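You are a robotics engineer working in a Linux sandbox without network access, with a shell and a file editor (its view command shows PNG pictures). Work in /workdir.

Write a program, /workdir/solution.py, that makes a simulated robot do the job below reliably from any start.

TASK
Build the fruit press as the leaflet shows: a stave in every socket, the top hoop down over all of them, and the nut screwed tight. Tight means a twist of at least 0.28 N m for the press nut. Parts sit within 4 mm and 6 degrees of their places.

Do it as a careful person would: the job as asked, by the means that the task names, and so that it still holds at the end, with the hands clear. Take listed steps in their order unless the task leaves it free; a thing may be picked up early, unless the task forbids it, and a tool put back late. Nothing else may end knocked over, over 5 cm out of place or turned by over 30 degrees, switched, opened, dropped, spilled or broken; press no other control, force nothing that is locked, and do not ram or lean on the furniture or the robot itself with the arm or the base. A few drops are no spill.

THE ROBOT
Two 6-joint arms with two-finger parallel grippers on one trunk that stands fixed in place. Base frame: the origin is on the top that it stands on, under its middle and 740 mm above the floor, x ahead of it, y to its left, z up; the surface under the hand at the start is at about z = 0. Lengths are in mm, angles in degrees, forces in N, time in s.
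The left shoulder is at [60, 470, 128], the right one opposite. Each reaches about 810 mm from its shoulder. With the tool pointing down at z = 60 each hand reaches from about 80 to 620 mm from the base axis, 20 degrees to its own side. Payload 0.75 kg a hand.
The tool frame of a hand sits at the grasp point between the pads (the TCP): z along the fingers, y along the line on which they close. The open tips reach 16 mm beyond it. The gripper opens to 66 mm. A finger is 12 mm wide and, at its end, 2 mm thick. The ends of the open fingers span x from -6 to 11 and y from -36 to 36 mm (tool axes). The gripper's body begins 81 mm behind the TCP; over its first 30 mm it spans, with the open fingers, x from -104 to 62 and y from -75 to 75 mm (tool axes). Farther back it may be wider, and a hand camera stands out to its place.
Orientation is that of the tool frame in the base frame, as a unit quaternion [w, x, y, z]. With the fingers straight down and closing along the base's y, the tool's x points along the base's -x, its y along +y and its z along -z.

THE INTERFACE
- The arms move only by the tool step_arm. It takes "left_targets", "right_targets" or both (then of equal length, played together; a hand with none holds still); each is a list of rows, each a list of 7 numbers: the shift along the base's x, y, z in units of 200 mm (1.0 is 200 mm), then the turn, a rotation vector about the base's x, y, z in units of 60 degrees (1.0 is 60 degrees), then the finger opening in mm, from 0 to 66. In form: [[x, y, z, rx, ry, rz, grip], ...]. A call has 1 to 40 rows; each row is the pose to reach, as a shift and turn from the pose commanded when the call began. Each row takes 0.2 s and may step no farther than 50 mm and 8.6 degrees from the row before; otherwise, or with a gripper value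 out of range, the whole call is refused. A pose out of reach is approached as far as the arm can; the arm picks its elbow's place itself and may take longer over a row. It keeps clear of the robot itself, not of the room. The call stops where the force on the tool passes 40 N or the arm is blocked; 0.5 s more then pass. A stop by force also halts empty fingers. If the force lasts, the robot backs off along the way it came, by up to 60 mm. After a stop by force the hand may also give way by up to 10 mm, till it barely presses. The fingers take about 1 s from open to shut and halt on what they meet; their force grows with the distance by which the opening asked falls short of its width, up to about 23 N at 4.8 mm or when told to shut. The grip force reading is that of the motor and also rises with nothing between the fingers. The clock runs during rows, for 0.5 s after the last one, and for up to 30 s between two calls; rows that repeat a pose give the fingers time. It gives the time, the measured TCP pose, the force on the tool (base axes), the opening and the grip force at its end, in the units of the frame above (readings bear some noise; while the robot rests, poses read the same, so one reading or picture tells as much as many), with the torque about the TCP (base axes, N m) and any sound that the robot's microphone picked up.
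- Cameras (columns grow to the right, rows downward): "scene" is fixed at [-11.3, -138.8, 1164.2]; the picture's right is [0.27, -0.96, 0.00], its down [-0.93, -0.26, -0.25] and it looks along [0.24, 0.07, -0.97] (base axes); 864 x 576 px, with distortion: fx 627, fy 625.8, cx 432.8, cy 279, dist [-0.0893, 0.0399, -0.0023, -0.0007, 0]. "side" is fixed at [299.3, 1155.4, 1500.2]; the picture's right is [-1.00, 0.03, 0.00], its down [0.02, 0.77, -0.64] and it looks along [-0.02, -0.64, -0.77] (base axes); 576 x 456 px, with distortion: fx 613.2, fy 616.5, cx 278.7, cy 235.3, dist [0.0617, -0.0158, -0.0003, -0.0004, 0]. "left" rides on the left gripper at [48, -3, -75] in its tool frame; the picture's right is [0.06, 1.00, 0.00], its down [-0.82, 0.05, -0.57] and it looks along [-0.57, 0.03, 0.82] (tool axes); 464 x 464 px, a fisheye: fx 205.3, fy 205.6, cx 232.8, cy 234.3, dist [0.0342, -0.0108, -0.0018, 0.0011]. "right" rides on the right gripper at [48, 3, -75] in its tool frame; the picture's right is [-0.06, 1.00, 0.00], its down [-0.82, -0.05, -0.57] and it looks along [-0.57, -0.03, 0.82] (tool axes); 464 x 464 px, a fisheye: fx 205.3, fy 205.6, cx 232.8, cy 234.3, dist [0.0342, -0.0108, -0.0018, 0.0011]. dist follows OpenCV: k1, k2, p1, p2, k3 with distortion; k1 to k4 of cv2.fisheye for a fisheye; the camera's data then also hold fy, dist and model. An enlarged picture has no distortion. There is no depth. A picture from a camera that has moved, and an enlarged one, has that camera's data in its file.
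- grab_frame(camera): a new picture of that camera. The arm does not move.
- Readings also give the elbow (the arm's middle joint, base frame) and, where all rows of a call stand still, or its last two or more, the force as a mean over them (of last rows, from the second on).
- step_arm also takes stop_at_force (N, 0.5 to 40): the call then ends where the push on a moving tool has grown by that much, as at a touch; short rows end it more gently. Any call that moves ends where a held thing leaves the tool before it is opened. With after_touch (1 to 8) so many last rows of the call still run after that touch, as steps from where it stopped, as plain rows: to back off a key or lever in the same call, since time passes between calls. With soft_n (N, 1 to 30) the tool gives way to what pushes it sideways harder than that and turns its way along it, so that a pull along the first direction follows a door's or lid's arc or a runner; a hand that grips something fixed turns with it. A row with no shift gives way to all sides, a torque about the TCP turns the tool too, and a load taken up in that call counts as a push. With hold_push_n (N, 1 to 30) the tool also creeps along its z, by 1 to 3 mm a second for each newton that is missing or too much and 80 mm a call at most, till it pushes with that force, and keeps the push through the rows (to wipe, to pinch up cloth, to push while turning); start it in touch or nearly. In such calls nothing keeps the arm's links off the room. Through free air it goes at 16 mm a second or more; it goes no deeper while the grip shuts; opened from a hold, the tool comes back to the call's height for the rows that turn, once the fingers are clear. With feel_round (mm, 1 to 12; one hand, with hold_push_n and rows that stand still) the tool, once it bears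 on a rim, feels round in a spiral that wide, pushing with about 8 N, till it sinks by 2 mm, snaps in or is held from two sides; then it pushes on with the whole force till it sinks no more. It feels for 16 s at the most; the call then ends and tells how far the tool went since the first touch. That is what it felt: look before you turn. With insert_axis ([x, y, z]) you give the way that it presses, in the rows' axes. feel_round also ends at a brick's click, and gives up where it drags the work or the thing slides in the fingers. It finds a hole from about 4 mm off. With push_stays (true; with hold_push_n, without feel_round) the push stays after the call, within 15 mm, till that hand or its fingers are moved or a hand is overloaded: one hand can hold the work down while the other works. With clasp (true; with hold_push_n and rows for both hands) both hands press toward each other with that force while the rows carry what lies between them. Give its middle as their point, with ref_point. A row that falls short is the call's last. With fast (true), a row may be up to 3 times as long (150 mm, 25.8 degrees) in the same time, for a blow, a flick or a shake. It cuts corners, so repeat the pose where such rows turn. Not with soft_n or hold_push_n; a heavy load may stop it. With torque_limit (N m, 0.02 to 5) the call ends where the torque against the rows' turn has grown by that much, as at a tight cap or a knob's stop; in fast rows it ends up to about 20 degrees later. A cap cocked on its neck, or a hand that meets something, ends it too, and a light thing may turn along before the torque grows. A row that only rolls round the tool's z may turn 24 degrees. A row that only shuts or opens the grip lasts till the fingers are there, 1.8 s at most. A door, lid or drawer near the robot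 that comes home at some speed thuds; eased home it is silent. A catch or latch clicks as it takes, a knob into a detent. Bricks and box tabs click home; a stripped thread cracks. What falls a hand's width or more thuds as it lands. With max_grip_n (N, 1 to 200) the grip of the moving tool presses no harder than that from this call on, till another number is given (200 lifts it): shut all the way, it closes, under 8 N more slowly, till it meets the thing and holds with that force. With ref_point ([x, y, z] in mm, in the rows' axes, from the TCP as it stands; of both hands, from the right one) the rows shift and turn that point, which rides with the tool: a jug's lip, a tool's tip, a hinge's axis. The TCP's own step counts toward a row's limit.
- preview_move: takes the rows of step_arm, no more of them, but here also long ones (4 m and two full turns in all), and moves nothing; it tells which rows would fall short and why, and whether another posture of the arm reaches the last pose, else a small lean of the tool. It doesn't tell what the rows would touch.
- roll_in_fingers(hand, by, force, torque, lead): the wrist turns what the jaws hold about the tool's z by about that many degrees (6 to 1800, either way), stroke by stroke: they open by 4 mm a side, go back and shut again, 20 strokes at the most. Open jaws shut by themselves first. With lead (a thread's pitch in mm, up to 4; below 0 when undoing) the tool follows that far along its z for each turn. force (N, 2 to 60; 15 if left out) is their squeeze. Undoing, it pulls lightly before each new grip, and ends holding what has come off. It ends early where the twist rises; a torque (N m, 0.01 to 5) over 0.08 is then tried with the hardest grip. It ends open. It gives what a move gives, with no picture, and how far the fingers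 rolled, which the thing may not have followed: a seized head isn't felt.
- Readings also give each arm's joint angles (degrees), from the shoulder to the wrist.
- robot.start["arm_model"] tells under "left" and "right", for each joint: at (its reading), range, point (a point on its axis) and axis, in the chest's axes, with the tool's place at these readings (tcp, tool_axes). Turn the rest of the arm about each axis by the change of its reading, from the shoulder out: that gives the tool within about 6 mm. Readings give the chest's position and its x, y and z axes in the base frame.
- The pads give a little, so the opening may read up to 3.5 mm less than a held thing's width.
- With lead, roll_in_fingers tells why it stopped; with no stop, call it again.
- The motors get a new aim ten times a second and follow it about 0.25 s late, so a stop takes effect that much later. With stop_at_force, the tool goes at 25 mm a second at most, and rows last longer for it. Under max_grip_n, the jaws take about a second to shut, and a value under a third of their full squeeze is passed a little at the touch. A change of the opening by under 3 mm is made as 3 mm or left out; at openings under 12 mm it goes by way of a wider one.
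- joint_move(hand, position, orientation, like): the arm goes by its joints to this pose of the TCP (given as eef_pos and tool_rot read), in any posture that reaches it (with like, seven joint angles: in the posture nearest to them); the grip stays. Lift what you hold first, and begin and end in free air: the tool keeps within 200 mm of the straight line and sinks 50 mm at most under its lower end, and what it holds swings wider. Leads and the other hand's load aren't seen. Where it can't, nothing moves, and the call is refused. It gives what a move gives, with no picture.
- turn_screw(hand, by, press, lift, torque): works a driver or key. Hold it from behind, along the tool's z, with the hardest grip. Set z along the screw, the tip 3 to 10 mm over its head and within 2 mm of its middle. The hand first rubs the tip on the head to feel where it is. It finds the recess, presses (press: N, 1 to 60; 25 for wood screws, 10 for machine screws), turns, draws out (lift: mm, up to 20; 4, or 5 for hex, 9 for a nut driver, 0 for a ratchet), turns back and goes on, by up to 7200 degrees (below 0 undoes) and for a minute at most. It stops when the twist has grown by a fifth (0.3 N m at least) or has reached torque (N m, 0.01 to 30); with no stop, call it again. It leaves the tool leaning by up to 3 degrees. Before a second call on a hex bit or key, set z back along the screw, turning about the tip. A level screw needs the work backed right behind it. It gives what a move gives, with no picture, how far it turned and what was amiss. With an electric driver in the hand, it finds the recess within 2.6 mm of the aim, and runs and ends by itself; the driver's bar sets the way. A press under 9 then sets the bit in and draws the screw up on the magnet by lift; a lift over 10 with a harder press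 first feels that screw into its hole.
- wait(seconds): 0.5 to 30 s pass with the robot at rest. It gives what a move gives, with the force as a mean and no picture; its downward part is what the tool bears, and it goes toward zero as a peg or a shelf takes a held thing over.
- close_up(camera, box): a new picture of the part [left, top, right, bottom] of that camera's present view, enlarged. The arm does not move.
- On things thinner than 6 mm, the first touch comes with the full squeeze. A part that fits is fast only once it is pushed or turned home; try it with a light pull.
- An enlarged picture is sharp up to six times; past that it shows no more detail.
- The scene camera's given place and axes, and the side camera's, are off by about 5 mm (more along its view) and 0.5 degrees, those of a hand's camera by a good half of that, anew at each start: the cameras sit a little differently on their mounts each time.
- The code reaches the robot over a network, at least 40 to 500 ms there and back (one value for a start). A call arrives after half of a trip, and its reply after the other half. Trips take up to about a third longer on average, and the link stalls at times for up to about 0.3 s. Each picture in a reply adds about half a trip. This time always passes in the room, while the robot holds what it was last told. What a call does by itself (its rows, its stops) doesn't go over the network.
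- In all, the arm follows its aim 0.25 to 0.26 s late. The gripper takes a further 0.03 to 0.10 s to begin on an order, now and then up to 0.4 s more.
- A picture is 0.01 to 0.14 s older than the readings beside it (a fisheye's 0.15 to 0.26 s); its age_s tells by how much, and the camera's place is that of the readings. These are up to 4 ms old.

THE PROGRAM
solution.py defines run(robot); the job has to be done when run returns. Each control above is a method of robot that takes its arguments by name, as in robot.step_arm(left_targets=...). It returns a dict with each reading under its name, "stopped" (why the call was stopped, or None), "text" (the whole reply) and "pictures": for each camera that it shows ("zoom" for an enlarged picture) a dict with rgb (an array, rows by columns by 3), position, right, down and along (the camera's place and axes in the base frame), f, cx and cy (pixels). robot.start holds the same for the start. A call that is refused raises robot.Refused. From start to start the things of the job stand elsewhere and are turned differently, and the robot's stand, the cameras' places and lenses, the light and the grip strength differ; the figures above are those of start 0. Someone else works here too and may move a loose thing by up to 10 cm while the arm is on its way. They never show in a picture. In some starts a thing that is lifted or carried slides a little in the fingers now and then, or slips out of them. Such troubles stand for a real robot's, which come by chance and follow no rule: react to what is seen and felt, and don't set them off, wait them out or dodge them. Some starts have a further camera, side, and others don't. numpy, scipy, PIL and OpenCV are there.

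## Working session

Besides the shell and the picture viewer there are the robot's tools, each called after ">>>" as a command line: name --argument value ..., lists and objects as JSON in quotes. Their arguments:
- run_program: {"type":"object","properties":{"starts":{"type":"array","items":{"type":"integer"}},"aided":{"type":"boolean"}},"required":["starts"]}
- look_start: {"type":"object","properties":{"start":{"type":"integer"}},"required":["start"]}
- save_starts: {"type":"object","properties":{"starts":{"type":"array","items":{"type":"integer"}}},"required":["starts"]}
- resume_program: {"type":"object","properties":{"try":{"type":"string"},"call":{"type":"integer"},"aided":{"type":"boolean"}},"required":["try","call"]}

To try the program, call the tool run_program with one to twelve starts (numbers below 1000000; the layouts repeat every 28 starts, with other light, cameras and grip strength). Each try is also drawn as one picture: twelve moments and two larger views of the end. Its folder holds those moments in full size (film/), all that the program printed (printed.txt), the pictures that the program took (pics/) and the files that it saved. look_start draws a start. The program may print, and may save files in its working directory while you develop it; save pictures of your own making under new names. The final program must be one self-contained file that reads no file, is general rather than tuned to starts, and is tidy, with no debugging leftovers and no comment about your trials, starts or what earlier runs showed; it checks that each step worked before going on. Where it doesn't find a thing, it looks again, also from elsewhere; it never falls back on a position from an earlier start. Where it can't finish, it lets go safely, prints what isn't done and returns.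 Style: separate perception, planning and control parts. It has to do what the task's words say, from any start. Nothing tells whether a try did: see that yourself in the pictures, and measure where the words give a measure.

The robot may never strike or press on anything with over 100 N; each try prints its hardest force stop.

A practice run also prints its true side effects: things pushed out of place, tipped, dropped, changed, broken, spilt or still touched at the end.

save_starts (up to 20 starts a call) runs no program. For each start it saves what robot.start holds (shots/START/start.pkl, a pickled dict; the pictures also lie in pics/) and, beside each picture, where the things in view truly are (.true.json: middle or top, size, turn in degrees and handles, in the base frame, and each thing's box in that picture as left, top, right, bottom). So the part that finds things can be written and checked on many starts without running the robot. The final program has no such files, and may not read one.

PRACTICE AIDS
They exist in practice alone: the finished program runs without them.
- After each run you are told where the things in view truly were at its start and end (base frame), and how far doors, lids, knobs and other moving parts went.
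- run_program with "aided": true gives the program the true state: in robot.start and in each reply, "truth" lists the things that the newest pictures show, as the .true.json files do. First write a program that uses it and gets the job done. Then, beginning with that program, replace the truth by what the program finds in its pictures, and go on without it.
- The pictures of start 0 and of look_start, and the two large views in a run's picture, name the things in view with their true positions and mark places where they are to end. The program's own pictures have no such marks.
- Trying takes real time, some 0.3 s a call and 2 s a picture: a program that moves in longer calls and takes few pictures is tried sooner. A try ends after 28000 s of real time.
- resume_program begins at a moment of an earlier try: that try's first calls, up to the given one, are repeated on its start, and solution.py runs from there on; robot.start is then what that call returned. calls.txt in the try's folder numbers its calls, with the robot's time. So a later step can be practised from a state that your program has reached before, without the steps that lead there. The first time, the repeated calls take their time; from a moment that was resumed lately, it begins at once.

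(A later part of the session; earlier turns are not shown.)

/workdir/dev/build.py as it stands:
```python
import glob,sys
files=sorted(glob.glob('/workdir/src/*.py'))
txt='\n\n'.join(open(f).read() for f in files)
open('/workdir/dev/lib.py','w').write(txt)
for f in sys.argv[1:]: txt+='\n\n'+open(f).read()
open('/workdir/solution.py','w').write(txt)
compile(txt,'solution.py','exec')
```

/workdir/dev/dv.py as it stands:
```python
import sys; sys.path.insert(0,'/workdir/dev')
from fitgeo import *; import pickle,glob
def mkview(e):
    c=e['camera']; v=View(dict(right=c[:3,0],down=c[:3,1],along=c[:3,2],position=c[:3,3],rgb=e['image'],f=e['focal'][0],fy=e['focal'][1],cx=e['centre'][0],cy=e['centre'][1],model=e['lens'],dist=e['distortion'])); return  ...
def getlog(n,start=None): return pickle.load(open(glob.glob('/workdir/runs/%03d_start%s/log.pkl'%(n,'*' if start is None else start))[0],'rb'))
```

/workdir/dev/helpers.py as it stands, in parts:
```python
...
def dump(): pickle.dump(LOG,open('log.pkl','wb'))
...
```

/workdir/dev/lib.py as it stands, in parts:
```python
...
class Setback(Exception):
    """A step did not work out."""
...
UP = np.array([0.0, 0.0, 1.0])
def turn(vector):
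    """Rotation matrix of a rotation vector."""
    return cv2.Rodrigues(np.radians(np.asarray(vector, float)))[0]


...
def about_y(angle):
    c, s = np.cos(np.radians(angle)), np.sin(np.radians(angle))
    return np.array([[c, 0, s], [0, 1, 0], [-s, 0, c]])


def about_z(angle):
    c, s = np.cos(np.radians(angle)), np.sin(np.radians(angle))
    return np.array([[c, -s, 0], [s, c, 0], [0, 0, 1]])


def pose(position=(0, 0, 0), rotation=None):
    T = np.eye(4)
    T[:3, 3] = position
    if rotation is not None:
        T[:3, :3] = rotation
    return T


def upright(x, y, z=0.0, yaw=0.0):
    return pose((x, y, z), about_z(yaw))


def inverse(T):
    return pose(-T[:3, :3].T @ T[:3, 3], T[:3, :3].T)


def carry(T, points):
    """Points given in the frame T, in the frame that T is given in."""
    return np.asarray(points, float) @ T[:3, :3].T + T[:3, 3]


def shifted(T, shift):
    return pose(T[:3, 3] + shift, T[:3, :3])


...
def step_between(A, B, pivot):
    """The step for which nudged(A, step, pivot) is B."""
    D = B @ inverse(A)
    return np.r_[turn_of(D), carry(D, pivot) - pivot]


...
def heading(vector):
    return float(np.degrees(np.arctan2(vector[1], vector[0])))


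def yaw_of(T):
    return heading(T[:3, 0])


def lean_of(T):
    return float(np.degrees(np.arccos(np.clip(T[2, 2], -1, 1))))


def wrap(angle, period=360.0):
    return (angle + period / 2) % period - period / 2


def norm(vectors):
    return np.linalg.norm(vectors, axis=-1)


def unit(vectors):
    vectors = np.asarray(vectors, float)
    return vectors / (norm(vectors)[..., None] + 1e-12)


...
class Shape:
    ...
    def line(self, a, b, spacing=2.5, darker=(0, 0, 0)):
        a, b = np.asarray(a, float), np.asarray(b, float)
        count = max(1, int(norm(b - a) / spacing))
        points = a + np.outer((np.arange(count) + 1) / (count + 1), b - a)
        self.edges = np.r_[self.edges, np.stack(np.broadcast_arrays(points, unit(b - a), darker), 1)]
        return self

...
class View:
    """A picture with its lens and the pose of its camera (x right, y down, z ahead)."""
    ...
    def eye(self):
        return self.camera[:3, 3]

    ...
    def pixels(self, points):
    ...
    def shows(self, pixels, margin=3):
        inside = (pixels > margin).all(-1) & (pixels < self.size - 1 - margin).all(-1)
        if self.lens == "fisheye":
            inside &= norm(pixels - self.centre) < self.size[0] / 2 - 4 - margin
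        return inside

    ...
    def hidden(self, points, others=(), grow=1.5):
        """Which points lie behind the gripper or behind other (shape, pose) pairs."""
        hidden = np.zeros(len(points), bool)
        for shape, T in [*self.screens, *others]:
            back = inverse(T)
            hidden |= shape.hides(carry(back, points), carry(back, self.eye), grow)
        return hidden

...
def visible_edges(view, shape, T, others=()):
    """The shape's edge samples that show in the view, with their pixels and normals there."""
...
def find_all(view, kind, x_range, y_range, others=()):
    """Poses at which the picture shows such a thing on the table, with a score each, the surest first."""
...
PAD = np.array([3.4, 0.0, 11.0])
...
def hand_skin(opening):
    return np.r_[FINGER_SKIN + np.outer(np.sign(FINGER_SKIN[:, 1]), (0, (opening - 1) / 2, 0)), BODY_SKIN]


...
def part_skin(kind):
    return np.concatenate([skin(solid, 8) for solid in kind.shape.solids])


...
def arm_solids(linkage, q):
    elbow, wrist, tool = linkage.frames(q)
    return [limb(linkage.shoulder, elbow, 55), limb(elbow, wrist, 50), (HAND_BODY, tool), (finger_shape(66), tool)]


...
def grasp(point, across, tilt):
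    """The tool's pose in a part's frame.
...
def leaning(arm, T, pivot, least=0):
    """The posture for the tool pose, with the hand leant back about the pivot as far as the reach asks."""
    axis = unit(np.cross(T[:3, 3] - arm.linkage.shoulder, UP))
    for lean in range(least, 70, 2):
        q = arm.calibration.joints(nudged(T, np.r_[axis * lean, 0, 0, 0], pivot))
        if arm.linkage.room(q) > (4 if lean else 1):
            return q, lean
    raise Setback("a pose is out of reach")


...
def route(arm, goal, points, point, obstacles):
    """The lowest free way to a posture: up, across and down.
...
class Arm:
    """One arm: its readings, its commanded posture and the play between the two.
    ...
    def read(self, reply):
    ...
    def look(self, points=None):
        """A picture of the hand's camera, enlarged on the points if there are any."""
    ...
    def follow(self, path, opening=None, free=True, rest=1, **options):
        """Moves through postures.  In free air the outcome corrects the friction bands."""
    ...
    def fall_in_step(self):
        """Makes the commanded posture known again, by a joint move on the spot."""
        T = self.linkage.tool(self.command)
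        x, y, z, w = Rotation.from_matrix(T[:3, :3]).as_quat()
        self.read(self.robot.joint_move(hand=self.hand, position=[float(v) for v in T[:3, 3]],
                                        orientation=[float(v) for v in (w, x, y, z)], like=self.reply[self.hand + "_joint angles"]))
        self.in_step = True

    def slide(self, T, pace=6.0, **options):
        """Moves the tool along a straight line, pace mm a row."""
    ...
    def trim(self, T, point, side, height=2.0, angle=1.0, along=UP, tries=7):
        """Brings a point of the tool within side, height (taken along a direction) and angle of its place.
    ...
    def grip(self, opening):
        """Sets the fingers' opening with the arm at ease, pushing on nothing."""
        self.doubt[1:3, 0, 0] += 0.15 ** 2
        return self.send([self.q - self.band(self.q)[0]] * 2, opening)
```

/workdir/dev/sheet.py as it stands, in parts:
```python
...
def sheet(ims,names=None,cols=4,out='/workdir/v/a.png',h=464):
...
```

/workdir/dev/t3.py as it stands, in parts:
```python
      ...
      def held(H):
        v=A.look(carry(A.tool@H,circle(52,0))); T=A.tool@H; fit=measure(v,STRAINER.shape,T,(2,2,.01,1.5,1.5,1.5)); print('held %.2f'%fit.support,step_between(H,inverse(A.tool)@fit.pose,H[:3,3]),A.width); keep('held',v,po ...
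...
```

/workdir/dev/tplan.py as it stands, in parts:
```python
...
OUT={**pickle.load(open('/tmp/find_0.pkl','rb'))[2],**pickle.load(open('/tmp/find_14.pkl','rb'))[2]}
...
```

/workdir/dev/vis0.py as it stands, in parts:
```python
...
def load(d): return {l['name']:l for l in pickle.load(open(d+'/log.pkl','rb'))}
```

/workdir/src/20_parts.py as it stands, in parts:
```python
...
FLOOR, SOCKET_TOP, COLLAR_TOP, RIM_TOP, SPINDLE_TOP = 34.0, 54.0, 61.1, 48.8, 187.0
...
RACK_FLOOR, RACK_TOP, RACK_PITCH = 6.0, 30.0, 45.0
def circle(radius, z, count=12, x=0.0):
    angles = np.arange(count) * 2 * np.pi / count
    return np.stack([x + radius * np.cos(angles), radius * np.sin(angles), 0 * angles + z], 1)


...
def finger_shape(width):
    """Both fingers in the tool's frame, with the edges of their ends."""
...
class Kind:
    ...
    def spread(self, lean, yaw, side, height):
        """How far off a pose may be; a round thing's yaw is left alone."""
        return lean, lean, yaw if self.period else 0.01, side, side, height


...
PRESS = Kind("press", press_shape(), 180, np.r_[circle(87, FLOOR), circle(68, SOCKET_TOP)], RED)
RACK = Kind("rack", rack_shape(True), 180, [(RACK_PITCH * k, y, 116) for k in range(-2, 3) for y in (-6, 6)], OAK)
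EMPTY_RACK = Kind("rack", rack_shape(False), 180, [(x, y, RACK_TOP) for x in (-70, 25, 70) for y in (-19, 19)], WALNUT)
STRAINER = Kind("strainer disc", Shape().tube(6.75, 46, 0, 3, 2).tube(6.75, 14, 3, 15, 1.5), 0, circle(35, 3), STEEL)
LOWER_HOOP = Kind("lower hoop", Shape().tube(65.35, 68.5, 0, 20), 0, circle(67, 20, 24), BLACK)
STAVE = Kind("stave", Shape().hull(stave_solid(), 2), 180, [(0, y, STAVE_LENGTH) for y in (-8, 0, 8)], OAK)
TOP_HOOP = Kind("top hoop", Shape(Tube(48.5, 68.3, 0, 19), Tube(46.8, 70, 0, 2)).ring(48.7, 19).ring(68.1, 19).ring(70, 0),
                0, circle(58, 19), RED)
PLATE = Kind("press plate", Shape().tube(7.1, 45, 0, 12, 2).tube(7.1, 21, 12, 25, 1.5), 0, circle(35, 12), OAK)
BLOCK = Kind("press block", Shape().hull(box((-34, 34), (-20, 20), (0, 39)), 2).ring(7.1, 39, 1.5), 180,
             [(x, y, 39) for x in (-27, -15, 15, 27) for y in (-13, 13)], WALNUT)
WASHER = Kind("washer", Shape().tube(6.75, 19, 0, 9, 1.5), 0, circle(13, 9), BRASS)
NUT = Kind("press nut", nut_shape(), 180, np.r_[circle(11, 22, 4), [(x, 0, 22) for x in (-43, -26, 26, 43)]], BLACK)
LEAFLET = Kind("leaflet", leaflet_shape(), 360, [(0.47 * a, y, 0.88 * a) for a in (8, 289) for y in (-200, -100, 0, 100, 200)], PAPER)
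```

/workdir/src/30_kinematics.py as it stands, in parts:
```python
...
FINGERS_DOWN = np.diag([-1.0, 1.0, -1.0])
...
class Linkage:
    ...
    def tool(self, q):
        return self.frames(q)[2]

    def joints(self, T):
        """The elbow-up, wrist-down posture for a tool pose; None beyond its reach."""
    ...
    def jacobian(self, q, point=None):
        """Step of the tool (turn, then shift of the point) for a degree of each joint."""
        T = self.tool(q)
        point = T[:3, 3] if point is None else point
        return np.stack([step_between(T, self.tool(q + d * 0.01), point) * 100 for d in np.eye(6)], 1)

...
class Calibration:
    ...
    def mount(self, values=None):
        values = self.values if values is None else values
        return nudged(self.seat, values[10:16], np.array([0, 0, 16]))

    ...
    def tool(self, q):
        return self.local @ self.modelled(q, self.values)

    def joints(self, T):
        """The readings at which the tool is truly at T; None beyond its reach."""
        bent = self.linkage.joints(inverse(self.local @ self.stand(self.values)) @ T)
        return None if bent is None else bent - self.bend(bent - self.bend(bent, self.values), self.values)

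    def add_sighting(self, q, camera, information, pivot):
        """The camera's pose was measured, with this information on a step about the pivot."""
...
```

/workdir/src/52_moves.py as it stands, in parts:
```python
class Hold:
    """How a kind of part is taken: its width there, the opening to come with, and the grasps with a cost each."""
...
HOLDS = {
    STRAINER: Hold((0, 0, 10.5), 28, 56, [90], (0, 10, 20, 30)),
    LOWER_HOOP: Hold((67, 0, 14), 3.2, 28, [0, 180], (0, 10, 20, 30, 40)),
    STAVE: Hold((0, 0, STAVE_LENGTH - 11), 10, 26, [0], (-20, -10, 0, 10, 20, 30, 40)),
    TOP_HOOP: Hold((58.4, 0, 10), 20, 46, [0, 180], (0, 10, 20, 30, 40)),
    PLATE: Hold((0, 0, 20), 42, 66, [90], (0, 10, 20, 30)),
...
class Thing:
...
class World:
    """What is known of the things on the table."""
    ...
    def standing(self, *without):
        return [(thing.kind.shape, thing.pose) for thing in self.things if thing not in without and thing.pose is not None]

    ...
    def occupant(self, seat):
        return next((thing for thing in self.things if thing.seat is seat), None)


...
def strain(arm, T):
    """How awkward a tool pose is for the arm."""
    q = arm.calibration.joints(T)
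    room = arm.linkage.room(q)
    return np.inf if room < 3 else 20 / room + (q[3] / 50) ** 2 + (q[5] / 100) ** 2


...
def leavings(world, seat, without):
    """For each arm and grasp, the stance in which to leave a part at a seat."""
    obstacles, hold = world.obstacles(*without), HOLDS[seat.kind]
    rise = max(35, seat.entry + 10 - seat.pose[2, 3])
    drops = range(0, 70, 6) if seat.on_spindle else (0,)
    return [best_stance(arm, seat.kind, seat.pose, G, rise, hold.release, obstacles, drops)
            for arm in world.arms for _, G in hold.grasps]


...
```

```bash
cd /workdir; python3 - <<'E'
p='/workdir/src/52_moves.py'; s=open(p).read()
s=s.replace("drops = range(0, 70, 6) if seat.on_spindle else (0,)","drops = range(0, 76, 6) if seat.on_spindle else (0, 2.5, 5) if seat.kind is LOWER_HOOP else (0,)")
s=s.replace("LOWER_HOOP: Hold((67, 0, 14)","LOWER_HOOP: Hold((67, 0, 12)")
open(p,'w').write(s)
E
cat > src/45_survey.py <<'E'
TABLE_X, TABLE_Y = (-100, 760), (-720, 720)
STOCK = ((LEAFLET, 1), (RACK, 2), (TOP_HOOP, 1), (LOWER_HOOP, 1), (PLATE, 1), (STRAINER, 1), (BLOCK, 2), (NUT, 1), (WASHER, 1))


def flat(T, z=0.0):
    return upright(*T[:2, 3], z, yaw_of(T))


def survey(view):
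    press = flat(find_all(view, PRESS, (100, 600), (-400, 400))[0][1])
    press = upright(*press[:2, 3], 0, wrap(yaw_of(press), 180))
    found = []
    for kind, count in STOCK:
        poses = []
        for score, T in find_all(view, kind, TABLE_X, TABLE_Y):
            if all(norm(T[:2, 3] - U[:2, 3]) > (55 if kind is RACK else 20) for U in poses):
                poses.append(flat(T))
        found += [(kind, T) for T in poses[:count]]
    return press, found
E
cat > src/70_job.py <<'E'
# =============================================================================
# Control: the job
# =============================================================================

ORIGIN = np.zeros(3)


class Builder:
    def __init__(self, robot):
        self.robot = robot
        self.arms = [Arm(robot, "left"), Arm(robot, "right")]
        self.busy = None
        self.held, self.in_hand = None, None
        press, found = survey(View(robot.start["pictures"]["scene"]))
        things = []
        for kind, T in found:
            things.append(Thing(EMPTY_RACK if kind is RACK else kind, T))
            if kind is RACK:
                rack = things[-1]
                for k in range(-2, 3):
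                    things.append(Thing(STAVE, T @ upright(RACK_PITCH * k, 0, RACK_FLOOR)))
                    things[-1].rack = rack
        self.world = World(press, things, self.arms)

    # ---- getting about

    def travel(self, arm, q, opening=None):
        """Goes to a posture by a free way, once the other arm is out of it."""
        other = self.arms[arm is self.arms[0]]
        if self.busy is other:
            self.park(other)
        self.busy = arm
        points, point = hand_skin(max(arm.width, opening or 0)), PAD
        if self.held:
            points, point = np.r_[points, carry(self.in_hand, part_skin(self.held.kind))], self.in_hand[:3, 3]
        obstacles = self.world.obstacles(self.held) + arm_solids(other.linkage, other.q)
        if not arm.follow(route(arm, q, points, point, obstacles), opening, rest=2):
            raise Setback(f"the arm was stopped on its way: {arm.stopped}")
        if not arm.in_step:
            arm.fall_in_step()

    def park(self, arm):
        self.travel(arm, np.array([0, -19, 91, 0, 108, 0.0]), 66)
        self.busy = None

    # ---- looking

    def see_fingers(self, arm):
        """Measures where the camera sits against the fingertips."""
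        arm.grip(44)
        view = arm.look(carry(arm.tool, [(3, -30, 16), (3, 30, 16), (15, -40, -15), (15, 40, -15)]))
        view.screens = []
        fit = measure(view, finger_shape(arm.width), arm.tool, (0.4, 0.4, 0.4, 3, 3, 3), pivot=carry(arm.tool, (0, 0, 16)))
        arm.calibration.seat = inverse(fit.pose) @ view.camera

    def see_press(self, arm):
        """Takes the arm's bearings from the press."""
        press, view = self.world.press, arm.look()
        pivot = carry(press, (0, 0, 60))
        others = self.world.standing(self.held) + ([(self.held.kind.shape, arm.tool @ self.in_hand)] if self.held else [])
        if arm.calibration.sightings:
            fit = measure(view, PRESS.shape, press, (1, 1, 1, 4, 4, 3), others, pivot)
        else:
            T = find_all(view, PRESS, press[0, 3] + np.array([-70, 70]), press[1, 3] + np.array([-70, 70]))[0][1]
            T = T @ upright(0, 0, 0, -36 * round((yaw_of(T) - yaw_of(press)) / 36))
            fit = max((measure(view, PRESS.shape, T @ upright(0, 0, 0, yaw), (3, 3, 1.5, 4, 4, 10), pivot=pivot)
                       for yaw in (-7.2, 0, 7.2)), key=lambda fit: fit.support)
        if fit.support < 0.5:
            raise Setback("the press is not seen")
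        arm.calibration.add_sighting(arm.q, press @ inverse(fit.pose) @ view.camera, fit.information, pivot)
        return view

    def calibrate(self, arm):
        self.see_fingers(arm)
        middle = carry(self.world.press, (0, 0, 50))
        for tilt, roll, side in ((15, 0, 0), (20, 80, 12), (35, -10, 0), (15, -80, -12)):
            R = (about_z(heading(middle - arm.linkage.shoulder)) @ turn((side, 0, 0)) @ about_y(-tilt) @ about_z(roll)
                 @ FINGERS_DOWN)
            self.travel(arm, leaning(arm, pose(middle + R[:, 2] * 200 / R[2, 2], R), middle)[0], 66)
            self.see_press(arm)

    def see(self, arm, thing, spread, shape=None):
        """The pose of a thing near where it is thought to be, or None."""
        shape = shape or thing.kind.shape
        corners = np.concatenate([solid.corners for solid in shape.solids])
        view = arm.look(carry(thing.pose, corners + 2 * spread[3] * np.sign(corners) * (1, 1, 0)))
        fit = measure(view, shape, thing.pose, spread, self.world.obstacles(thing, *[t for t in self.world.things if t.rack is thing]))
        return fit.pose if fit.support > 0.45 else None

    def see_held(self, arm):
        """Measures how the part sits in the fingers."""
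        kind = self.held.kind
        view = arm.look(carry(arm.tool @ self.in_hand, part_skin(kind)))
        fit = measure(view, kind.shape, arm.tool @ self.in_hand, kind.spread(3, 2, 1.5, 1.5), pivot=carry(arm.tool, PAD))
        if fit.support < 0.4:
            raise Setback(f"the {kind.name} is not seen in the hand")
        self.in_hand = inverse(arm.tool) @ fit.pose

    def locate(self, arm, thing, side):
        """Finds a standing thing anew and takes the arm's height from it."""
        T = self.see(arm, thing, thing.kind.spread(0.5, side / 2, side, min(side, 3)))
        if T is None:
            raise Setback(f"the {thing.kind.name} is not where it was")
        thing.pose = flat(T, thing.pose[2, 3])
        arm.calibration.local = thing.pose @ inverse(T) @ arm.calibration.local

    def locate_rack(self, arm, rack):
        T = self.see(arm, rack, (0.5, 0.5, 2, 8, 8, 3), RACK.shape)
        if T is None:
            raise Setback("a rack is not where it was")
        change, rack.pose = flat(T) @ inverse(rack.pose), flat(T)
        for thing in self.world.things:
            if thing.rack is rack:
                thing.pose, thing.rack = change @ thing.pose, None

    # ---- taking and leaving

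    def take(self, move):
        arm, thing, G, hold = move.arm, move.thing, move.grasp, HOLDS[move.thing.kind]
        thing.pose = move.take.pose
        above = shifted(thing.pose @ G, UP * 50)
        self.travel(arm, leaning(arm, above, carry(above, PAD))[0], hold.gape)
        if thing.rack:
            self.locate_rack(arm, thing.rack)
        self.locate(arm, thing, 4 if thing.kind is STAVE else 8)
        arm.slide(shifted(thing.pose @ G, UP * 22), 14, rest=0)
        arm.slide(shifted(thing.pose @ G, UP * 2), 7)
        self.locate(arm, thing, 1.5)
        arm.trim(thing.pose @ G, PAD, 1.0, 1.3, 1.5)
        self.in_hand = inverse(arm.tool) @ thing.pose
        arm.grip(0)
        if not hold.width - 4.5 < arm.width < hold.width + 3:
            raise Setback(f"the {thing.kind.name} was missed")
        self.in_hand[1, 3] = inverse(G)[1, 3]
        self.held = thing
        arm.slide(shifted(arm.tool, UP * 32), 6)
        self.see_held(arm)

    def vantage(self, arm, seat, T):
        """The tool pose near T from which the press shows best past the hand and its load."""
        def worth(U):
            view = arm.fisheye
            view.camera, view.screens = U @ arm.calibration.mount(), [(finger_shape(arm.width), U), (self.held.kind.shape, U @ self.in_hand)]
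            top = carry(self.world.press, circle(9, SPINDLE_TOP))
            clear = (view.shows(view.pixels(top), 15) & ~view.hidden(top)).mean()
            return len(visible_edges(view, PRESS.shape, self.world.press, self.world.standing(self.held))[0]) + 600 * clear

        ahead = unit(T[:3, 0] * (1, 1, 0))
        shifts = [-ahead * a + np.cross(ahead, UP) * b for a in (0, 25, 40, 55) for b in (-50, -25, 0, 25, 50)]
        return shifted(T, max(shifts, key=lambda shift: worth(shifted(T, shift)) - 3 * norm(shift)))

    def tool_for(self, T, z):
        """The tool pose that has the held part over the pose T at the height z."""
        return shifted(T, UP * (z - T[2, 3])) @ inverse(self.in_hand)

    def height(self, arm):
        return (arm.tool @ self.in_hand)[2, 3]

    def enter(self, arm, T, entry, side):
        """Lines the part up just over its entry and lowers it in by the shoulder alone, which keeps it in line."""
        point = self.in_hand[:3, 3]
        q = arm.calibration.joints(self.tool_for(T, entry))
        if q is None:
            raise Setback("a pose is out of reach")
        way = arm.linkage.jacobian(q, carry(arm.linkage.tool(q), point))[3:, 1]
        down = np.eye(6)[1] / -way[2]
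        hover = arm.calibration.tool(q - 6 * down)
        arm.slide(hover, free=False)
        arm.trim(hover, point, side, 3, 1.2, unit(way))
        depth = self.height(arm) - max(entry - 9, T[2, 3])
        arm.follow([arm.q + down * depth * share for share in (0.25, 0.5, 0.75, 1)], free=False)
        return self.height(arm) < entry - 4

    def leave(self, move):
        arm, thing, seat, T = move.arm, move.thing, move.seat, move.leave.pose
        if seat.on_spindle:
            above = self.vantage(arm, seat, self.tool_for(T, seat.entry + 26))
        else:
            above = self.tool_for(T, seat.entry + (30 if seat.kind is STAVE else 20))
        self.travel(arm, leaning(arm, above, carry(above, self.in_hand[:3, 3]))[0])
        self.see_held(arm)
        if seat.entry:
            self.see_press(arm)
            arm.slide(self.tool_for(T, seat.entry + (26 if seat.kind is STAVE else 16)), 15)
            if not self.enter(arm, T, seat.entry, 0.4 if seat.on_spindle else 0.7):
                raise Setback(f"the {thing.kind.name} did not go in")
        if thing.kind is NUT and seat.entry:
            return
        arm.slide(self.tool_for(T, T[2, 3] + (move.leave.drop or -1.5)), 8, free=False)
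        arm.grip(HOLDS[thing.kind].release)
        thing.pose, self.held = T, None
        arm.slide(shifted(arm.tool, UP * 24), 6)
        if seat.entry:
            seen = self.see(arm, thing, thing.kind.spread(1.5, 2, 1.5, 5))

    def build(self):
        for arm in self.arms:
            self.calibrate(arm)
        for step in self.world.steps:
            for seat in sorted(step, key=lambda seat: -norm(seat.pose[:3, 3] - self.arms[0].linkage.shoulder)):
                self.fill(seat)

    def fill(self, seat):
        while not self.world.occupant(seat):
            move = next_move(self.world, seat)
            self.take(move)
            self.leave(move)
            if move.seat is seat:
                move.thing.seat = seat


def run(robot):
    Builder(robot).build()
E
cat > dev/hooks.py <<'E'
import pickle, time, traceback, copy
np.set_printoptions(precision=1,suppress=True,linewidth=200)
LOG=[]; OUT=open('log.txt','w'); STATE=dict(calls=0,clock=0,depth=0,b=None)
def note(*a): print(*a,file=OUT,flush=True)
_NAMES={id(k.shape):n for n,k in list(globals().items()) if isinstance(k,Kind)}
def keep(name,view,**k):
    LOG.append(dict(name=name,image=view.image.astype(np.uint8),camera=view.camera.copy(),focal=view.focal,centre=view.centre,lens=view.lens,distortion=view.distortion,**k)); return view
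_measure=measure
def measure(view,shape,start,spread,others=(),pivot=None,**k):
    f=_measure(view,shape,start,spread,others,pivot,**k)
    if view.lens!='radial':
        n=_NAMES.get(id(shape),'other'); px=visible_edges(view,shape,f.pose,others)[1]
        keep(n,view,pose=f.pose,start=start,spread=spread,px=px,support=f.support,pivot=pivot,others=[(_NAMES[id(s)],T) for s,T in others if id(s) in _NAMES],screens=[T for s,T in view.screens],width=STATE.get('width'))
        note('    #%d %s %.2f n%d'%(len(LOG)-1,n,f.support,f.count),step_between(start,f.pose,start[:3,3] if pivot is None else pivot))
    return f
class Spy:
    def __init__(s,r): s.r=r; s.start=r.start; s.Refused=r.Refused
    def __getattr__(s,n):
        def f(**k):
            STATE['calls']+=1; r=getattr(s.r,n)(**k); STATE['clock']=r.get('clock') or STATE['clock']
            if r.get('stopped') or 'sound' in r.get('text','') or 'out of reach' in r.get('text',''): note('    !',n,r.get('stopped'),'|',r['text'].split('chest axes')[-1][40:400].replace('\n',' '),r.get('sound'))
            return r
        return f
def where(arm):
    b=STATE['b']; T=arm.tool@b.in_hand if b.held else arm.tool
    return '%s %s lean %.1f w%.1f c%d t%.0f'%(arm.hand[0],carry(inverse(b.world.press),T[:3,3]),lean_of(T if b.held else T@pose(ORIGIN,FINGERS_DOWN)),arm.width,STATE['calls'],STATE['clock'])
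def spy(cls,name):
    g=getattr(cls,name)
    def f(self,*a,**k):
        c=STATE['calls']
        if name=='look': STATE['width']=self.width; return g(self,*a,**k)
        r=g(self,*a,**k); arm=self if cls is Arm else a[0]
        extra=''
        if name in('trim','slide'): extra=step_between(arm.tool,a[0],carry(arm.tool,a[1] if name=='trim' else PAD))
        note('  %s%s %s +%d'%(name,'' if r is None else '=%s'%r,where(arm),STATE['calls']-c),extra); return r
    setattr(cls,name,f)
for n in('trim','slide','grip','look'): spy(Arm,n)
for n in('travel','enter'): spy(Builder,n)
_next=next_move
def next_move(world,seat):
    t=time.process_time(); m=_next(world,seat)
    note('MOVE %s %s tilt %d cost %.1f drop %g %s from %s to %s (%.1fs)'%(seat.kind.name,m.arm.hand,round(np.degrees(np.arctan2(-m.grasp[2,0],-m.grasp[2,2]))),m.cost,m.leave.drop,'' if m.seat is seat else 'RELAY',m.thing.pose[:3,3],carry(inverse(world.press),m.seat.pose[:3,3]),time.process_time()-t)); return m
_fill=Builder.fill
def checkpoint(b):
    note('CHECKPOINT call %d'%STATE['calls'])
    A=[{k:v for k,v in a.__dict__.items() if k not in('robot','fisheye','reply','calibration','linkage')} for a in b.arms]
    C=[{k:v for k,v in a.calibration.__dict__.items() if k!='linkage'} for a in b.arms]; seats=[s for st in b.world.steps for s in st]; th=b.world.things
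    W=[(_NAMES[id(t.kind.shape)],t.pose,seats.index(t.seat) if t.seat else None,th.index(t.rack) if t.rack else None) for t in th]
    pickle.dump(dict(A=A,C=C,W=W,press=b.world.press,busy=b.arms.index(b.busy) if b.busy else None,calls=STATE['calls'],start=STATE['start']),open('state_%d.pkl'%STATE['calls'],'wb'))
def restore(robot,path):
    d=pickle.load(open(path,'rb')); now=robot.start; robot.start=d['start']; STATE['start']=d['start']; b=Builder.__new__(Builder); b.robot=robot; b.arms=[Arm(robot,'left'),Arm(robot,'right')]
    for a,A,C in zip(b.arms,d['A'],d['C']): a.__dict__.update(A); a.calibration.__dict__.update(C)
    b.world=World(d['press'],[Thing(globals()[n],T) for n,T,_,_ in d['W']],b.arms); seats=[s for st in b.world.steps for s in st]
    for t,(_,_,s,r) in zip(b.world.things,d['W']): t.seat=None if s is None else seats[s]; t.rack=None if r is None else b.world.things[r]
    b.busy=None if d['busy'] is None else b.arms[d['busy']]; b.held=b.in_hand=None; STATE['calls']=d['calls']; return b
def fill(self,seat):
    if not self.world.occupant(seat): checkpoint(self)
    return _fill(self,seat)
Builder.fill=fill
_init=Builder.__init__
def init(self,robot): STATE['b']=self; STATE['start']={k:v for k,v in robot.start.items()}; _init(self,robot)
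Builder.__init__=init
_run=run
def run(robot):
    robot=Spy(robot)
    try: globals().get('experiment',_run)(robot)
    except Exception: traceback.print_exc(limit=-3,file=OUT); print(traceback.format_exc(limit=-2))
    finally: OUT.flush(); pickle.dump(LOG,open('log.pkl','wb'))
E
cat >> dev/dv.py <<'E'
def show(L,idx,cols=4,h=400,scale=1,dots=True):
    ims=[]
    for i in idx:
        e=L[i]; im=cv2.resize(e['image'],None,fx=scale,fy=scale,interpolation=cv2.INTER_CUBIC)
        if dots:
            for p in e.get('px',[]): cv2.circle(im,tuple(int(round(c*16)) for c in (p+.5)*scale-.5),10,(0,255,0),-1,cv2.LINE_AA,4)
        ims.append(im)
    sheet(ims,['%d %s %.2f'%(i,L[i]['name'],L[i].get('support',0)) for i in idx],cols=cols,h=h)
if __name__=='__main__':
    a=sys.argv[1].split(':'); L=getlog(int(a[0]),a[1] if len(a)>1 else None); idx=[int(x) for x in sys.argv[2:]]; show(L,idx,cols=min(4,len(idx)),h=400 if len(idx)>3 else 560,scale=1 if len(idx)>3 else 2)
E
python3 dev/build.py dev/hooks.py; cd dev; timeout 200 python3 tplan.py 0
```

```text
 0 |dis R-20:6d42 |hoo L-20:4d5 |sta R-40:6 |sta L-30:6 |sta L-10:2 |sta L-10:2 |sta L0:2 |sta L-10:3 |sta L-10:2 |sta L0:2 |sta L0:2 |sta L0:2 |hoo R-10:2 |pla L-10:4d60 |blo L-10:4d24 |blo R-30:7 |was L-10:2d6 |nut L-10:3 18s
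```

>>> run_program --starts '[0]'

```text
start 0: the program ran to its end; ended at 473 s after 210 calls; force stops 0; side effects: fp stave4 is still touched; picture: runs/011_start0/film.png
truly, at the start (base frame, mm): strainer disc middle [209.0, -312.0, 8.0], turned 72.0 degrees; lower hoop middle [566.0, 356.0, 10.0], turned -77.0 degrees; top hoop middle [383.0, -408.0, 10.0], turned 129.0 degrees; oak stave middle [266.0, 167.0, 61.0], turned 6.0 degrees; oak stave middle [311.0, 171.0, 61.0], turned 6.0 degrees; oak stave middle [356.0, 176.0, 61.0], turned 6.0 degrees; oak stave middle [401.0, 180.0, 61.0], turned 6.0 degrees; oak stave middle [446.0, 185.0, 61.0], turned 6.0 degrees; oak stave middle [197.0, 261.0, 61.0], turned -3.0 degrees; oak stave middle [242.0, 258.0, 61.0], turned -3.0 degrees; oak stave middle [287.0, 256.0, 61.0], turned -3.0 degrees; oak stave middle [331.0, 254.0, 61.0], turned -3.0 degrees; oak stave middle [376.0, 251.0, 61.0], turned -3.0 degrees; press plate middle [133.0, -102.0, 13.0], turned 142.0 degrees; press block middle [136.0, 21.0, 20.0], turned -13.0 degrees; press block middle [462.0, -159.0, 20.0], turned -115.0 degrees
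truly, at the end (base frame, mm): strainer disc middle [310.0, 30.0, 48.0], turned 92.0 degrees; lower hoop middle [311.0, 29.0, 72.0], turned -129.0 degrees; top hoop middle [383.0, -408.0, 10.0], turned 129.0 degrees; oak stave middle [328.0, -25.0, 95.0], turned -72.0 degrees; oak stave middle [357.0, -4.0, 95.0], turned -36.0 degrees; oak stave middle [293.0, -25.0, 95.0], turned 72.0 degrees; oak stave middle [368.0, 30.0, 95.0], turned 0.0 degrees; oak stave middle [266.0, -8.0, 116.0], turned 36.0 degrees; oak stave middle [357.0, 64.0, 95.0], turned 36.0 degrees; oak stave middle [242.0, 258.0, 61.0], turned -3.0 degrees; oak stave middle [287.0, 256.0, 61.0], turned -3.0 degrees; oak stave middle [331.0, 254.0, 61.0], turned -3.0 degrees; oak stave middle [376.0, 251.0, 61.0], turned -3.0 degrees; press plate middle [133.0, -102.0, 13.0], turned 142.0 degrees; press block middle [136.0, 21.0, 20.0], turned -13.0 degrees; press block middle [462.0, -159.0, 20.0], turned -115.0 degrees
Traceback (most recent call last):
  File "solution.py", line 1491, in fill
    self.leave(move)
    ~~~~~~~~~~^^^^^^
  File "solution.py", line 1470, in leave
    raise Setback(f"the {thing.kind.name} did not go in")
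<run_path>.Setback: the stave did not go in
```

```bash
cd /workdir; cat runs/011_start0/log.txt | cut -c1-150 | sed -n '19,95p'; echo ...; tail -32 runs/011_start0/log.txt | cut -c1-150
```

```text
  travel l [-264.6  354.7  322.4] lean 2.4 w66.1 c14 t44 +1 
  travel r [  8.2 -51.1 249.5] lean 15.5 w66.1 c16 t51 +3 
    #12 PRESS 0.89 n744 [-0.2  2.  -0.5 -1.3  4.  -3.5]
    #13 PRESS 0.27 n226 [-0.1  0.3  1.6  4.6  1.2 -1.3]
    #14 PRESS 0.22 n174 [ 0.1 -0.3  1.2 -1.6  2.2  5.1]
    #15 PRESS 0.23 n174 [ 0.1 -0.1 -0.8  3.8 -3.8 -1.7]
    #16 PRESS 0.79 n658 [-0.1  0.2 -1.1 -0.1 -0.2 -0.1]
    #17 PRESS 0.90 n747 [-0.1  0.2  0.  -0.   0.  -0.2]
    #18 PRESS 0.80 n669 [-0.1  0.2 -1.7 -0.1 -0.3 -0.1]
  travel r [ 52.5 -68.5 250.9] lean 23.2 w66.1 c18 t58 +1 
    #19 PRESS 0.88 n736 [ 0.  -0.2 -0.3 -1.2  1.1  0.1]
  travel r [  22.9 -137.9  250.2] lean 34.6 w66.1 c20 t64 +1 
    #20 PRESS 0.88 n735 [ 0.2  0.5  0.2  0.9 -0.2  1. ]
  travel r [-35.1 -60.5 247.2] lean 19.2 w66.1 c22 t69 +1 
    #21 PRESS 0.90 n749 [-0.  -0.1  0.3 -0.2 -0.2 -0.9]
CHECKPOINT call 23
MOVE strainer disc right tilt 20 cost 5.7 drop 42  from [ 207.7 -320.2    0. ] to [ 0.  0. 40.] (2.7s)
  travel r [ 116.1 -339.9   71.9] lean 20.0 w56.0 c24 t78 +1 
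    #22 STRAINER 0.91 n314 [ 0.1  0.2  0.  -4.7  2.4 -0.7]
  slide=True r [ 112.2 -340.9   44.3] lean 20.1 w56.0 c26 t80 +1 [-0.2  0.   0.1  0.1 -0.5 -0.3]
  slide=True r [ 114.4 -342.1   24.1] lean 20.0 w56.0 c27 t82 +1 [ 0.1  0.1  0.5 -1.   1.9 -0.1]
    #23 STRAINER 0.92 n271 [ 0.1 -0.1  0.   0.3  0.6  1.2]
  trim=False r [ 112.3 -340.8   22.3] lean 20.2 w56.0 c35 t93 +7 [ 0.1  0.3 -0.7  0.2  0.2 -0.3]
  grip=True r [ 112.4 -340.8   22.4] lean 20.1 w27.3 c36 t95 +1 
  slide=True r [ 113.4 -340.9   32. ] lean 0.4 w27.3 c37 t97 +1 [ 0.4  0.2 -0.   0.   1.   0.1]
    #24 STRAINER 0.91 n219 [ 0.1 -0.2  0.   0.5  0.4 -0.4]
  travel r [-17.6  52.  210.1] lean 7.5 w27.3 c39 t105 +1 
    #25 STRAINER 0.89 n217 [-0.1  0.1  0.  -0.1 -0.1 -0.4]
    #26 PRESS 0.96 n433 [-0.3 -0.2 -0.3  1.3 -1.9 -1.3]
  slide=True r [  4.4   0.4 204.3] lean 0.3 w27.3 c42 t109 +1 [-0.   0.3  0.4 -3.8  2.2 -1.3]
  slide=True r [ -2.7  -0.1 192.3] lean 0.8 w27.3 c43 t112 +1 [-0.2  0.2 -0.3  2.  -2.   0.7]
  trim=True r [ -0.   -0.5 193. ] lean 1.0 w27.3 c45 t114 +2 [-0.   0.5 -0.1  0.  -0.2 -0. ]
  enter=True r [ -0.3   1.3 179.6] lean 0.7 w25.5 c46 t116 +4 
  slide=True r [-0.1 -0.2 82. ] lean 0.0 w25.5 c47 t120 +1 [-0.  -0.  -0.1  0.2  0.1  0. ]
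  grip=True r [-0.2 -0.  82.4] lean 0.1 w35.7 c48 t122 +1 
  slide=True r [  0.5  -0.2 131.8] lean 20.5 w35.7 c49 t124 +1 [-0.2  0.3 -0.  -1.  -0.7 -2.3]
    #27 STRAINER 0.89 n251 [ 0.1 -0.  -0.  -1.6 -1.3 -3.7]
CHECKPOINT call 50
MOVE lower hoop left tilt 20 cost 4.5 drop 5  from [564.3 347.4   0. ] to [ 0.  0. 54.] (6.3s)
  travel r [ 291.1 -410.5  319.6] lean 1.2 w65.5 c51 t139 +1 
  travel l [ 38.2 345.3  73.5] lean 20.0 w28.0 c52 t144 +2 
    #28 LOWER_HOOP 0.93 n371 [-0.2  0.  -0.   2.7  4.9 -3.2]
  slide=True l [ 34.7 352.2  44.8] lean 19.8 w28.0 c54 t146 +1 [-0.2 -0.2  0.   1.8 -0.9  0.7]
  slide=True l [ 36.7 353.8  25.9] lean 20.0 w28.0 c55 t148 +1 [-0.1  0.   0.3 -0.7 -1.  -0.4]
    #29 LOWER_HOOP 0.98 n330 [ 0.  -0.1  0.   0.2  0.5  0.3]
  trim=True l [ 36.4 353.3  24.5] lean 20.0 w28.0 c59 t154 +3 [ 0.1 -0.   0.1 -0.  -0.2 -1. ]
  grip=True l [ 36.  353.3  24.5] lean 19.9 w3.1 c60 t155 +1 
  slide=True l [ 11.2 414.7  28.1] lean 0.7 w3.1 c61 t158 +1 [ 0.  -0.6  0.1  1.7  0.3  3.8]
    #30 LOWER_HOOP 0.96 n256 [-0.9  0.2 -0.   0.3 -0.4 -0.2]
  travel l [ 0.3  0.9 79.9] lean 0.2 w3.1 c63 t168 +1 
    #31 LOWER_HOOP 0.94 n251 [-0.1  0.2  0.  -0.2  0.   0.2]
    #32 PRESS 0.76 n221 [ 0.2  0.1 -0.   0.2  2.3  4.5]
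  slide=True l [-1.  -0.6 75.9] lean 0.3 w3.1 c66 t172 +1 [-0.2 -0.3  0.   1.1 -0.   1. ]
  slide=True l [ 0.6 -0.6 66. ] lean 0.6 w3.1 c67 t173 +1 [-0.  -0.2 -0.1  0.   0.4  0.7]
  trim=True l [ 0.6 -0.6 66. ] lean 0.6 w3.1 c67 t173 +0 [-0.  -0.2 -0.1  0.1  0.3  0.9]
  enter=True l [-0.6  0.6 56.9] lean 0.4 w2.8 c68 t175 +2 
  slide=True l [-0.2  0.2 59.3] lean 0.2 w3.1 c69 t177 +1 [-0.2  0.1 -0.   0.  -0.2 -0.2]
  grip=True l [ 0.4  0.6 61.3] lean 0.5 w10.8 c70 t178 +1 
  slide=True l [-34.  -57.5 114. ] lean 20.5 w10.8 c71 t180 +1 [ 0.4  0.1  0.4  0.4  0.6 -4.8]
    #33 LOWER_HOOP 0.96 n335 [-0.1  0.1 -0.  -0.8  0.2  3.1]
CHECKPOINT call 72
MOVE stave right tilt 40 cost 6.0 drop 0  from [264.5 158.6   6. ] to [ 46.9 -34.1  34. ] (0.5s)
  travel l [-264.6  357.9  322.9] lean 1.6 w66.1 c73 t190 +1 
  travel r [-116.8   77.3  168.5] lean 40.5 w25.5 c74 t198 +2 
    #34 RACK 0.90 n491 [ 0.2 -0.1 -0.4  4.9  0.3 -5. ]
    #35 STAVE 0.92 n170 [ 0.  -0.   0.1 -0.4 -1.  -4.3]
  slide=True r [-109.7   80.1  136.4] lean 39.7 w25.5 c77 t202 +1 [ 0.3 -0.2  0.3 -1.1  0.6  1.2]
  slide=True r [-111.2   80.7  116.2] lean 39.7 w25.5 c78 t204 +1 [ 0.3  0.1  0.1 -0.3 -0.7  1.4]
    #36 STAVE 0.98 n187 [-0.1  0.   0.3 -0.5 -1.  -0.6]
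  trim=True r [-110.6   79.4  114.8] lean 39.9 w25.5 c85 t213 +6 [ 0.1  0.1  0.  -0.5 -0.3  0.8]
  grip=True r [-110.7   79.2  116.5] lean 39.8 w9.1 c86 t215 +1 
  slide=True r [-114.2   81.2   38.7] lean 0.6 w9.1 c87 t217 +1 [ 0.2 -0.5  0.   0.4  0.1  1. ]
    #37 STAVE 0.87 n176 [-0.6 -0.3  0.6 -0.7  0.1  0.5]
  travel r [ 47.8 -33.8  85.8] lean 0.0 w9.1 c90 t230 +2 
    #38 STAVE 0.98 n199 [ 0.5 -0.7 -0.2 -0.4 -0.3 -1.5]
    #39 PRESS 0.88 n310 [-0.   0.4  0.4 -4.2 -0.6  4.8]
  slide=True r [ 47.8 -35.1  77.5] lean 0.4 w9.1 c93 t234 +1 [ 0.4 -0.1 -0.2 -0.3  0.6  3.5]
...
  enter=True l [15.8 57.  43.4] lean 1.3 w9.1 c186 t427 +3 
  slide=True l [17.7 56.  37. ] lean 0.3 w9.1 c187 t428 +1 [ 0.3  0.1 -0.  -0.1 -1.3 -4.5]
  grip=True l [17.1 55.3 37.1] lean 0.3 w17.8 c188 t430 +1 
  slide=True l [ 17.5  56.9 172. ] lean 9.9 w17.8 c189 t432 +1 [-0.2  0.   0.  -0.5 -1.4 -1. ]
    #65 STAVE 0.92 n206 [ 0.2  0.3 -0.3 -0.3  1.8  3.3]
CHECKPOINT call 190
MOVE stave left tilt 10 cost 1.7 drop 0  from [448.5 176.6   6. ] to [-17.9 -55.2  34. ] (0.3s)
  travel l [ 20.8 203.1 164.5] lean 9.8 w25.9 c191 t438 +1 
    #66 STAVE 0.96 n182 [ 0.4 -0.1  0.3  0.5  5.2 -2.4]
  slide=True l [ 18.9 206.5 138.1] lean 10.2 w25.9 c193 t441 +1 [ 0.2 -0.2  0.1  0.3  0.3  0.3]
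  slide=True l [ 18.6 206.6 117.6] lean 10.2 w25.9 c194 t443 +1 [ 0.2 -0.1 -0.1  0.5  0.1  0.9]
    #67 STAVE 0.98 n187 [-0.   0.   0.  -0.  -0.  -0.4]
  trim=True l [ 19.5 206.6 115.8] lean 9.9 w25.9 c200 t451 +5 [-0.1 -0.   0.1 -0.4  0.6  0.6]
  grip=True l [ 19.9 206.9 116.8] lean 10.0 w9.1 c201 t452 +1 
  slide=True l [ 19.3 207.7  40.7] lean 0.2 w9.1 c202 t455 +1 [ 0.1  0.   0.2 -0.   0.8 -1.7]
    #68 STAVE 1.00 n196 [-0.3  0.6  0.3 -0.   0.6  0.2]
  travel l [-16.5 -54.3  86.1] lean 0.1 w9.1 c204 t464 +1 
    #69 STAVE 0.96 n187 [-0.1 -0.3 -0.2 -0.4  0.3  0.8]
    #70 PRESS 0.88 n430 [-0.4  0.1  0.   1.4  1.1  3.8]
  slide=True l [-18.1 -56.5  81.9] lean 0.4 w9.1 c207 t467 +1 [ 0.2  0.3  0.1  1.3  0.5 -0.9]
  slide=True l [-18.7 -55.1  61.1] lean 0.7 w9.1 c208 t470 +1 [ 0.1 -0.1 -0.1  0.7 -1.3 -0.2]
  trim=True l [-17.2 -56.1  61.8] lean 1.1 w9.1 c209 t471 +1 [ 0.4 -0.  -0.   0.3  0.5 -0.9]
  enter=False l [-13.9 -57.7  57.9] lean 1.2 w9.1 c210 t473 +3 
Traceback (most recent call last):
  File "solution.py", line 1557, in fill
    return _fill(self,seat)
  File "solution.py", line 1491, in fill
    self.leave(move)
    ~~~~~~~~~~^^^^^^
  File "solution.py", line 1470, in leave
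    raise Setback(f"the {thing.kind.name} did not go in")
<run_path>.Setback: the stave did not go in
```

```bash
cd /workdir; grep -E "enter|trim=|PRESS|MOVE" runs/011_start0/log.txt | tail -32 | cut -c1-140; cd dev; python3 dv.py 11 32 33 70
```

```text
  trim=True l [ 0.6 -0.6 66. ] lean 0.6 w3.1 c67 t173 +0 [-0.  -0.2 -0.1  0.1  0.3  0.9]
  enter=True l [-0.6  0.6 56.9] lean 0.4 w2.8 c68 t175 +2 
MOVE stave right tilt 40 cost 6.0 drop 0  from [264.5 158.6   6. ] to [ 46.9 -34.1  34. ] (0.5s)
  trim=True r [-110.6   79.4  114.8] lean 39.9 w25.5 c85 t213 +6 [ 0.1  0.1  0.  -0.5 -0.3  0.8]
    #39 PRESS 0.88 n310 [-0.   0.4  0.4 -4.2 -0.6  4.8]
  trim=True r [ 47.1 -32.9  61. ] lean 1.0 w9.1 c96 t238 +2 [-0.1  0.4 -0.  -0.6 -0.1 -0.1]
  enter=True r [ 47.6 -33.3  47.9] lean 0.7 w9.1 c97 t240 +4 
MOVE stave left tilt 20 cost 5.0 drop 0  from [314.1 163.7   6. ] to [58. -0. 34.] (0.5s)
  trim=True l [-82.2 117.5 116.1] lean 19.6 w25.9 c109 t269 +2 [-0.4 -0.  -0.3 -0.1 -0.6  0.4]
    #45 PRESS 0.89 n490 [-0.4 -0.1 -0.2 -1.5  1.1  0. ]
  trim=True l [58.3  0.2 60. ] lean 0.3 w9.1 c121 t292 +4 [-0.2 -0.4  0.2  0.2 -0.5  0.9]
  enter=True l [56.3  0.8 43. ] lean 1.4 w9.1 c122 t294 +6 
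MOVE stave left tilt 10 cost 2.5 drop 0  from [358.9 168.    6. ] to [ 17.9 -55.2  34. ] (0.5s)
  trim=True l [-47.6 144.7 115.9] lean 10.0 w25.9 c135 t318 +4 [ 0.  -0.5 -0.   0.3  0.5  0.5]
    #51 PRESS 0.91 n501 [-0.2  0.1 -0.1  0.1  0.6  2. ]
  trim=True l [ 18.6 -55.7  59.2] lean 0.6 w9.1 c146 t342 +3 [ 0.  -0.   0.   0.   0.2  1.7]
  enter=True l [ 16.8 -56.3  44.3] lean 0.9 w9.1 c147 t344 +5 
MOVE stave left tilt 10 cost 2.0 drop 0  from [403.7 172.3   6. ] to [46.9 34.1 34. ] (0.4s)
  trim=True l [-15.6 175.2 116.4] lean 9.9 w25.9 c157 t365 +1 [-0.1 -0.2  0.1  0.1 -0.3  0. ]
    #57 PRESS 0.92 n493 [-0.3  0.   0.1 -0.7 -0.1  2.3]
  trim=True l [48.1 33.9 61.5] lean 1.0 w9.1 c165 t383 +0 [ 0.3  0.3  0.1 -0.4  0.3 -0.6]
  enter=True l [45.9 35.6 45. ] lean 0.9 w9.1 c166 t385 +2 
MOVE stave left tilt 10 cost 1.6 drop 0  from [194.7 252.5   6. ] to [17.9 55.2 34. ] (0.3s)
  trim=True l [-226.5  120.9  116.5] lean 10.2 w25.9 c176 t404 +0 [ 0.2  0.1 -0.1 -0.1 -0.4 -0.1]
    #64 PRESS 0.90 n458 [-0.1  0.3  0.   0.  -0.5  1.2]
  trim=True l [18.2 55.5 59.6] lean 0.6 w9.1 c185 t424 +1 [-0.  -0.2  0.3  0.  -0.7  1.3]
  enter=True l [15.8 57.  43.4] lean 1.3 w9.1 c186 t427 +3 
MOVE stave left tilt 10 cost 1.7 drop 0  from [448.5 176.6   6. ] to [-17.9 -55.2  34. ] (0.3s)
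  trim=True l [ 19.5 206.6 115.8] lean 9.9 w25.9 c200 t451 +5 [-0.1 -0.   0.1 -0.4  0.6  0.6]
    #70 PRESS 0.88 n430 [-0.4  0.1  0.   1.4  1.1  3.8]
  trim=True l [-17.2 -56.1  61.8] lean 1.1 w9.1 c209 t471 +1 [ 0.4 -0.  -0.   0.3  0.5 -0.9]
  enter=False l [-13.9 -57.7  57.9] lean 1.2 w9.1 c210 t473 +3 
```

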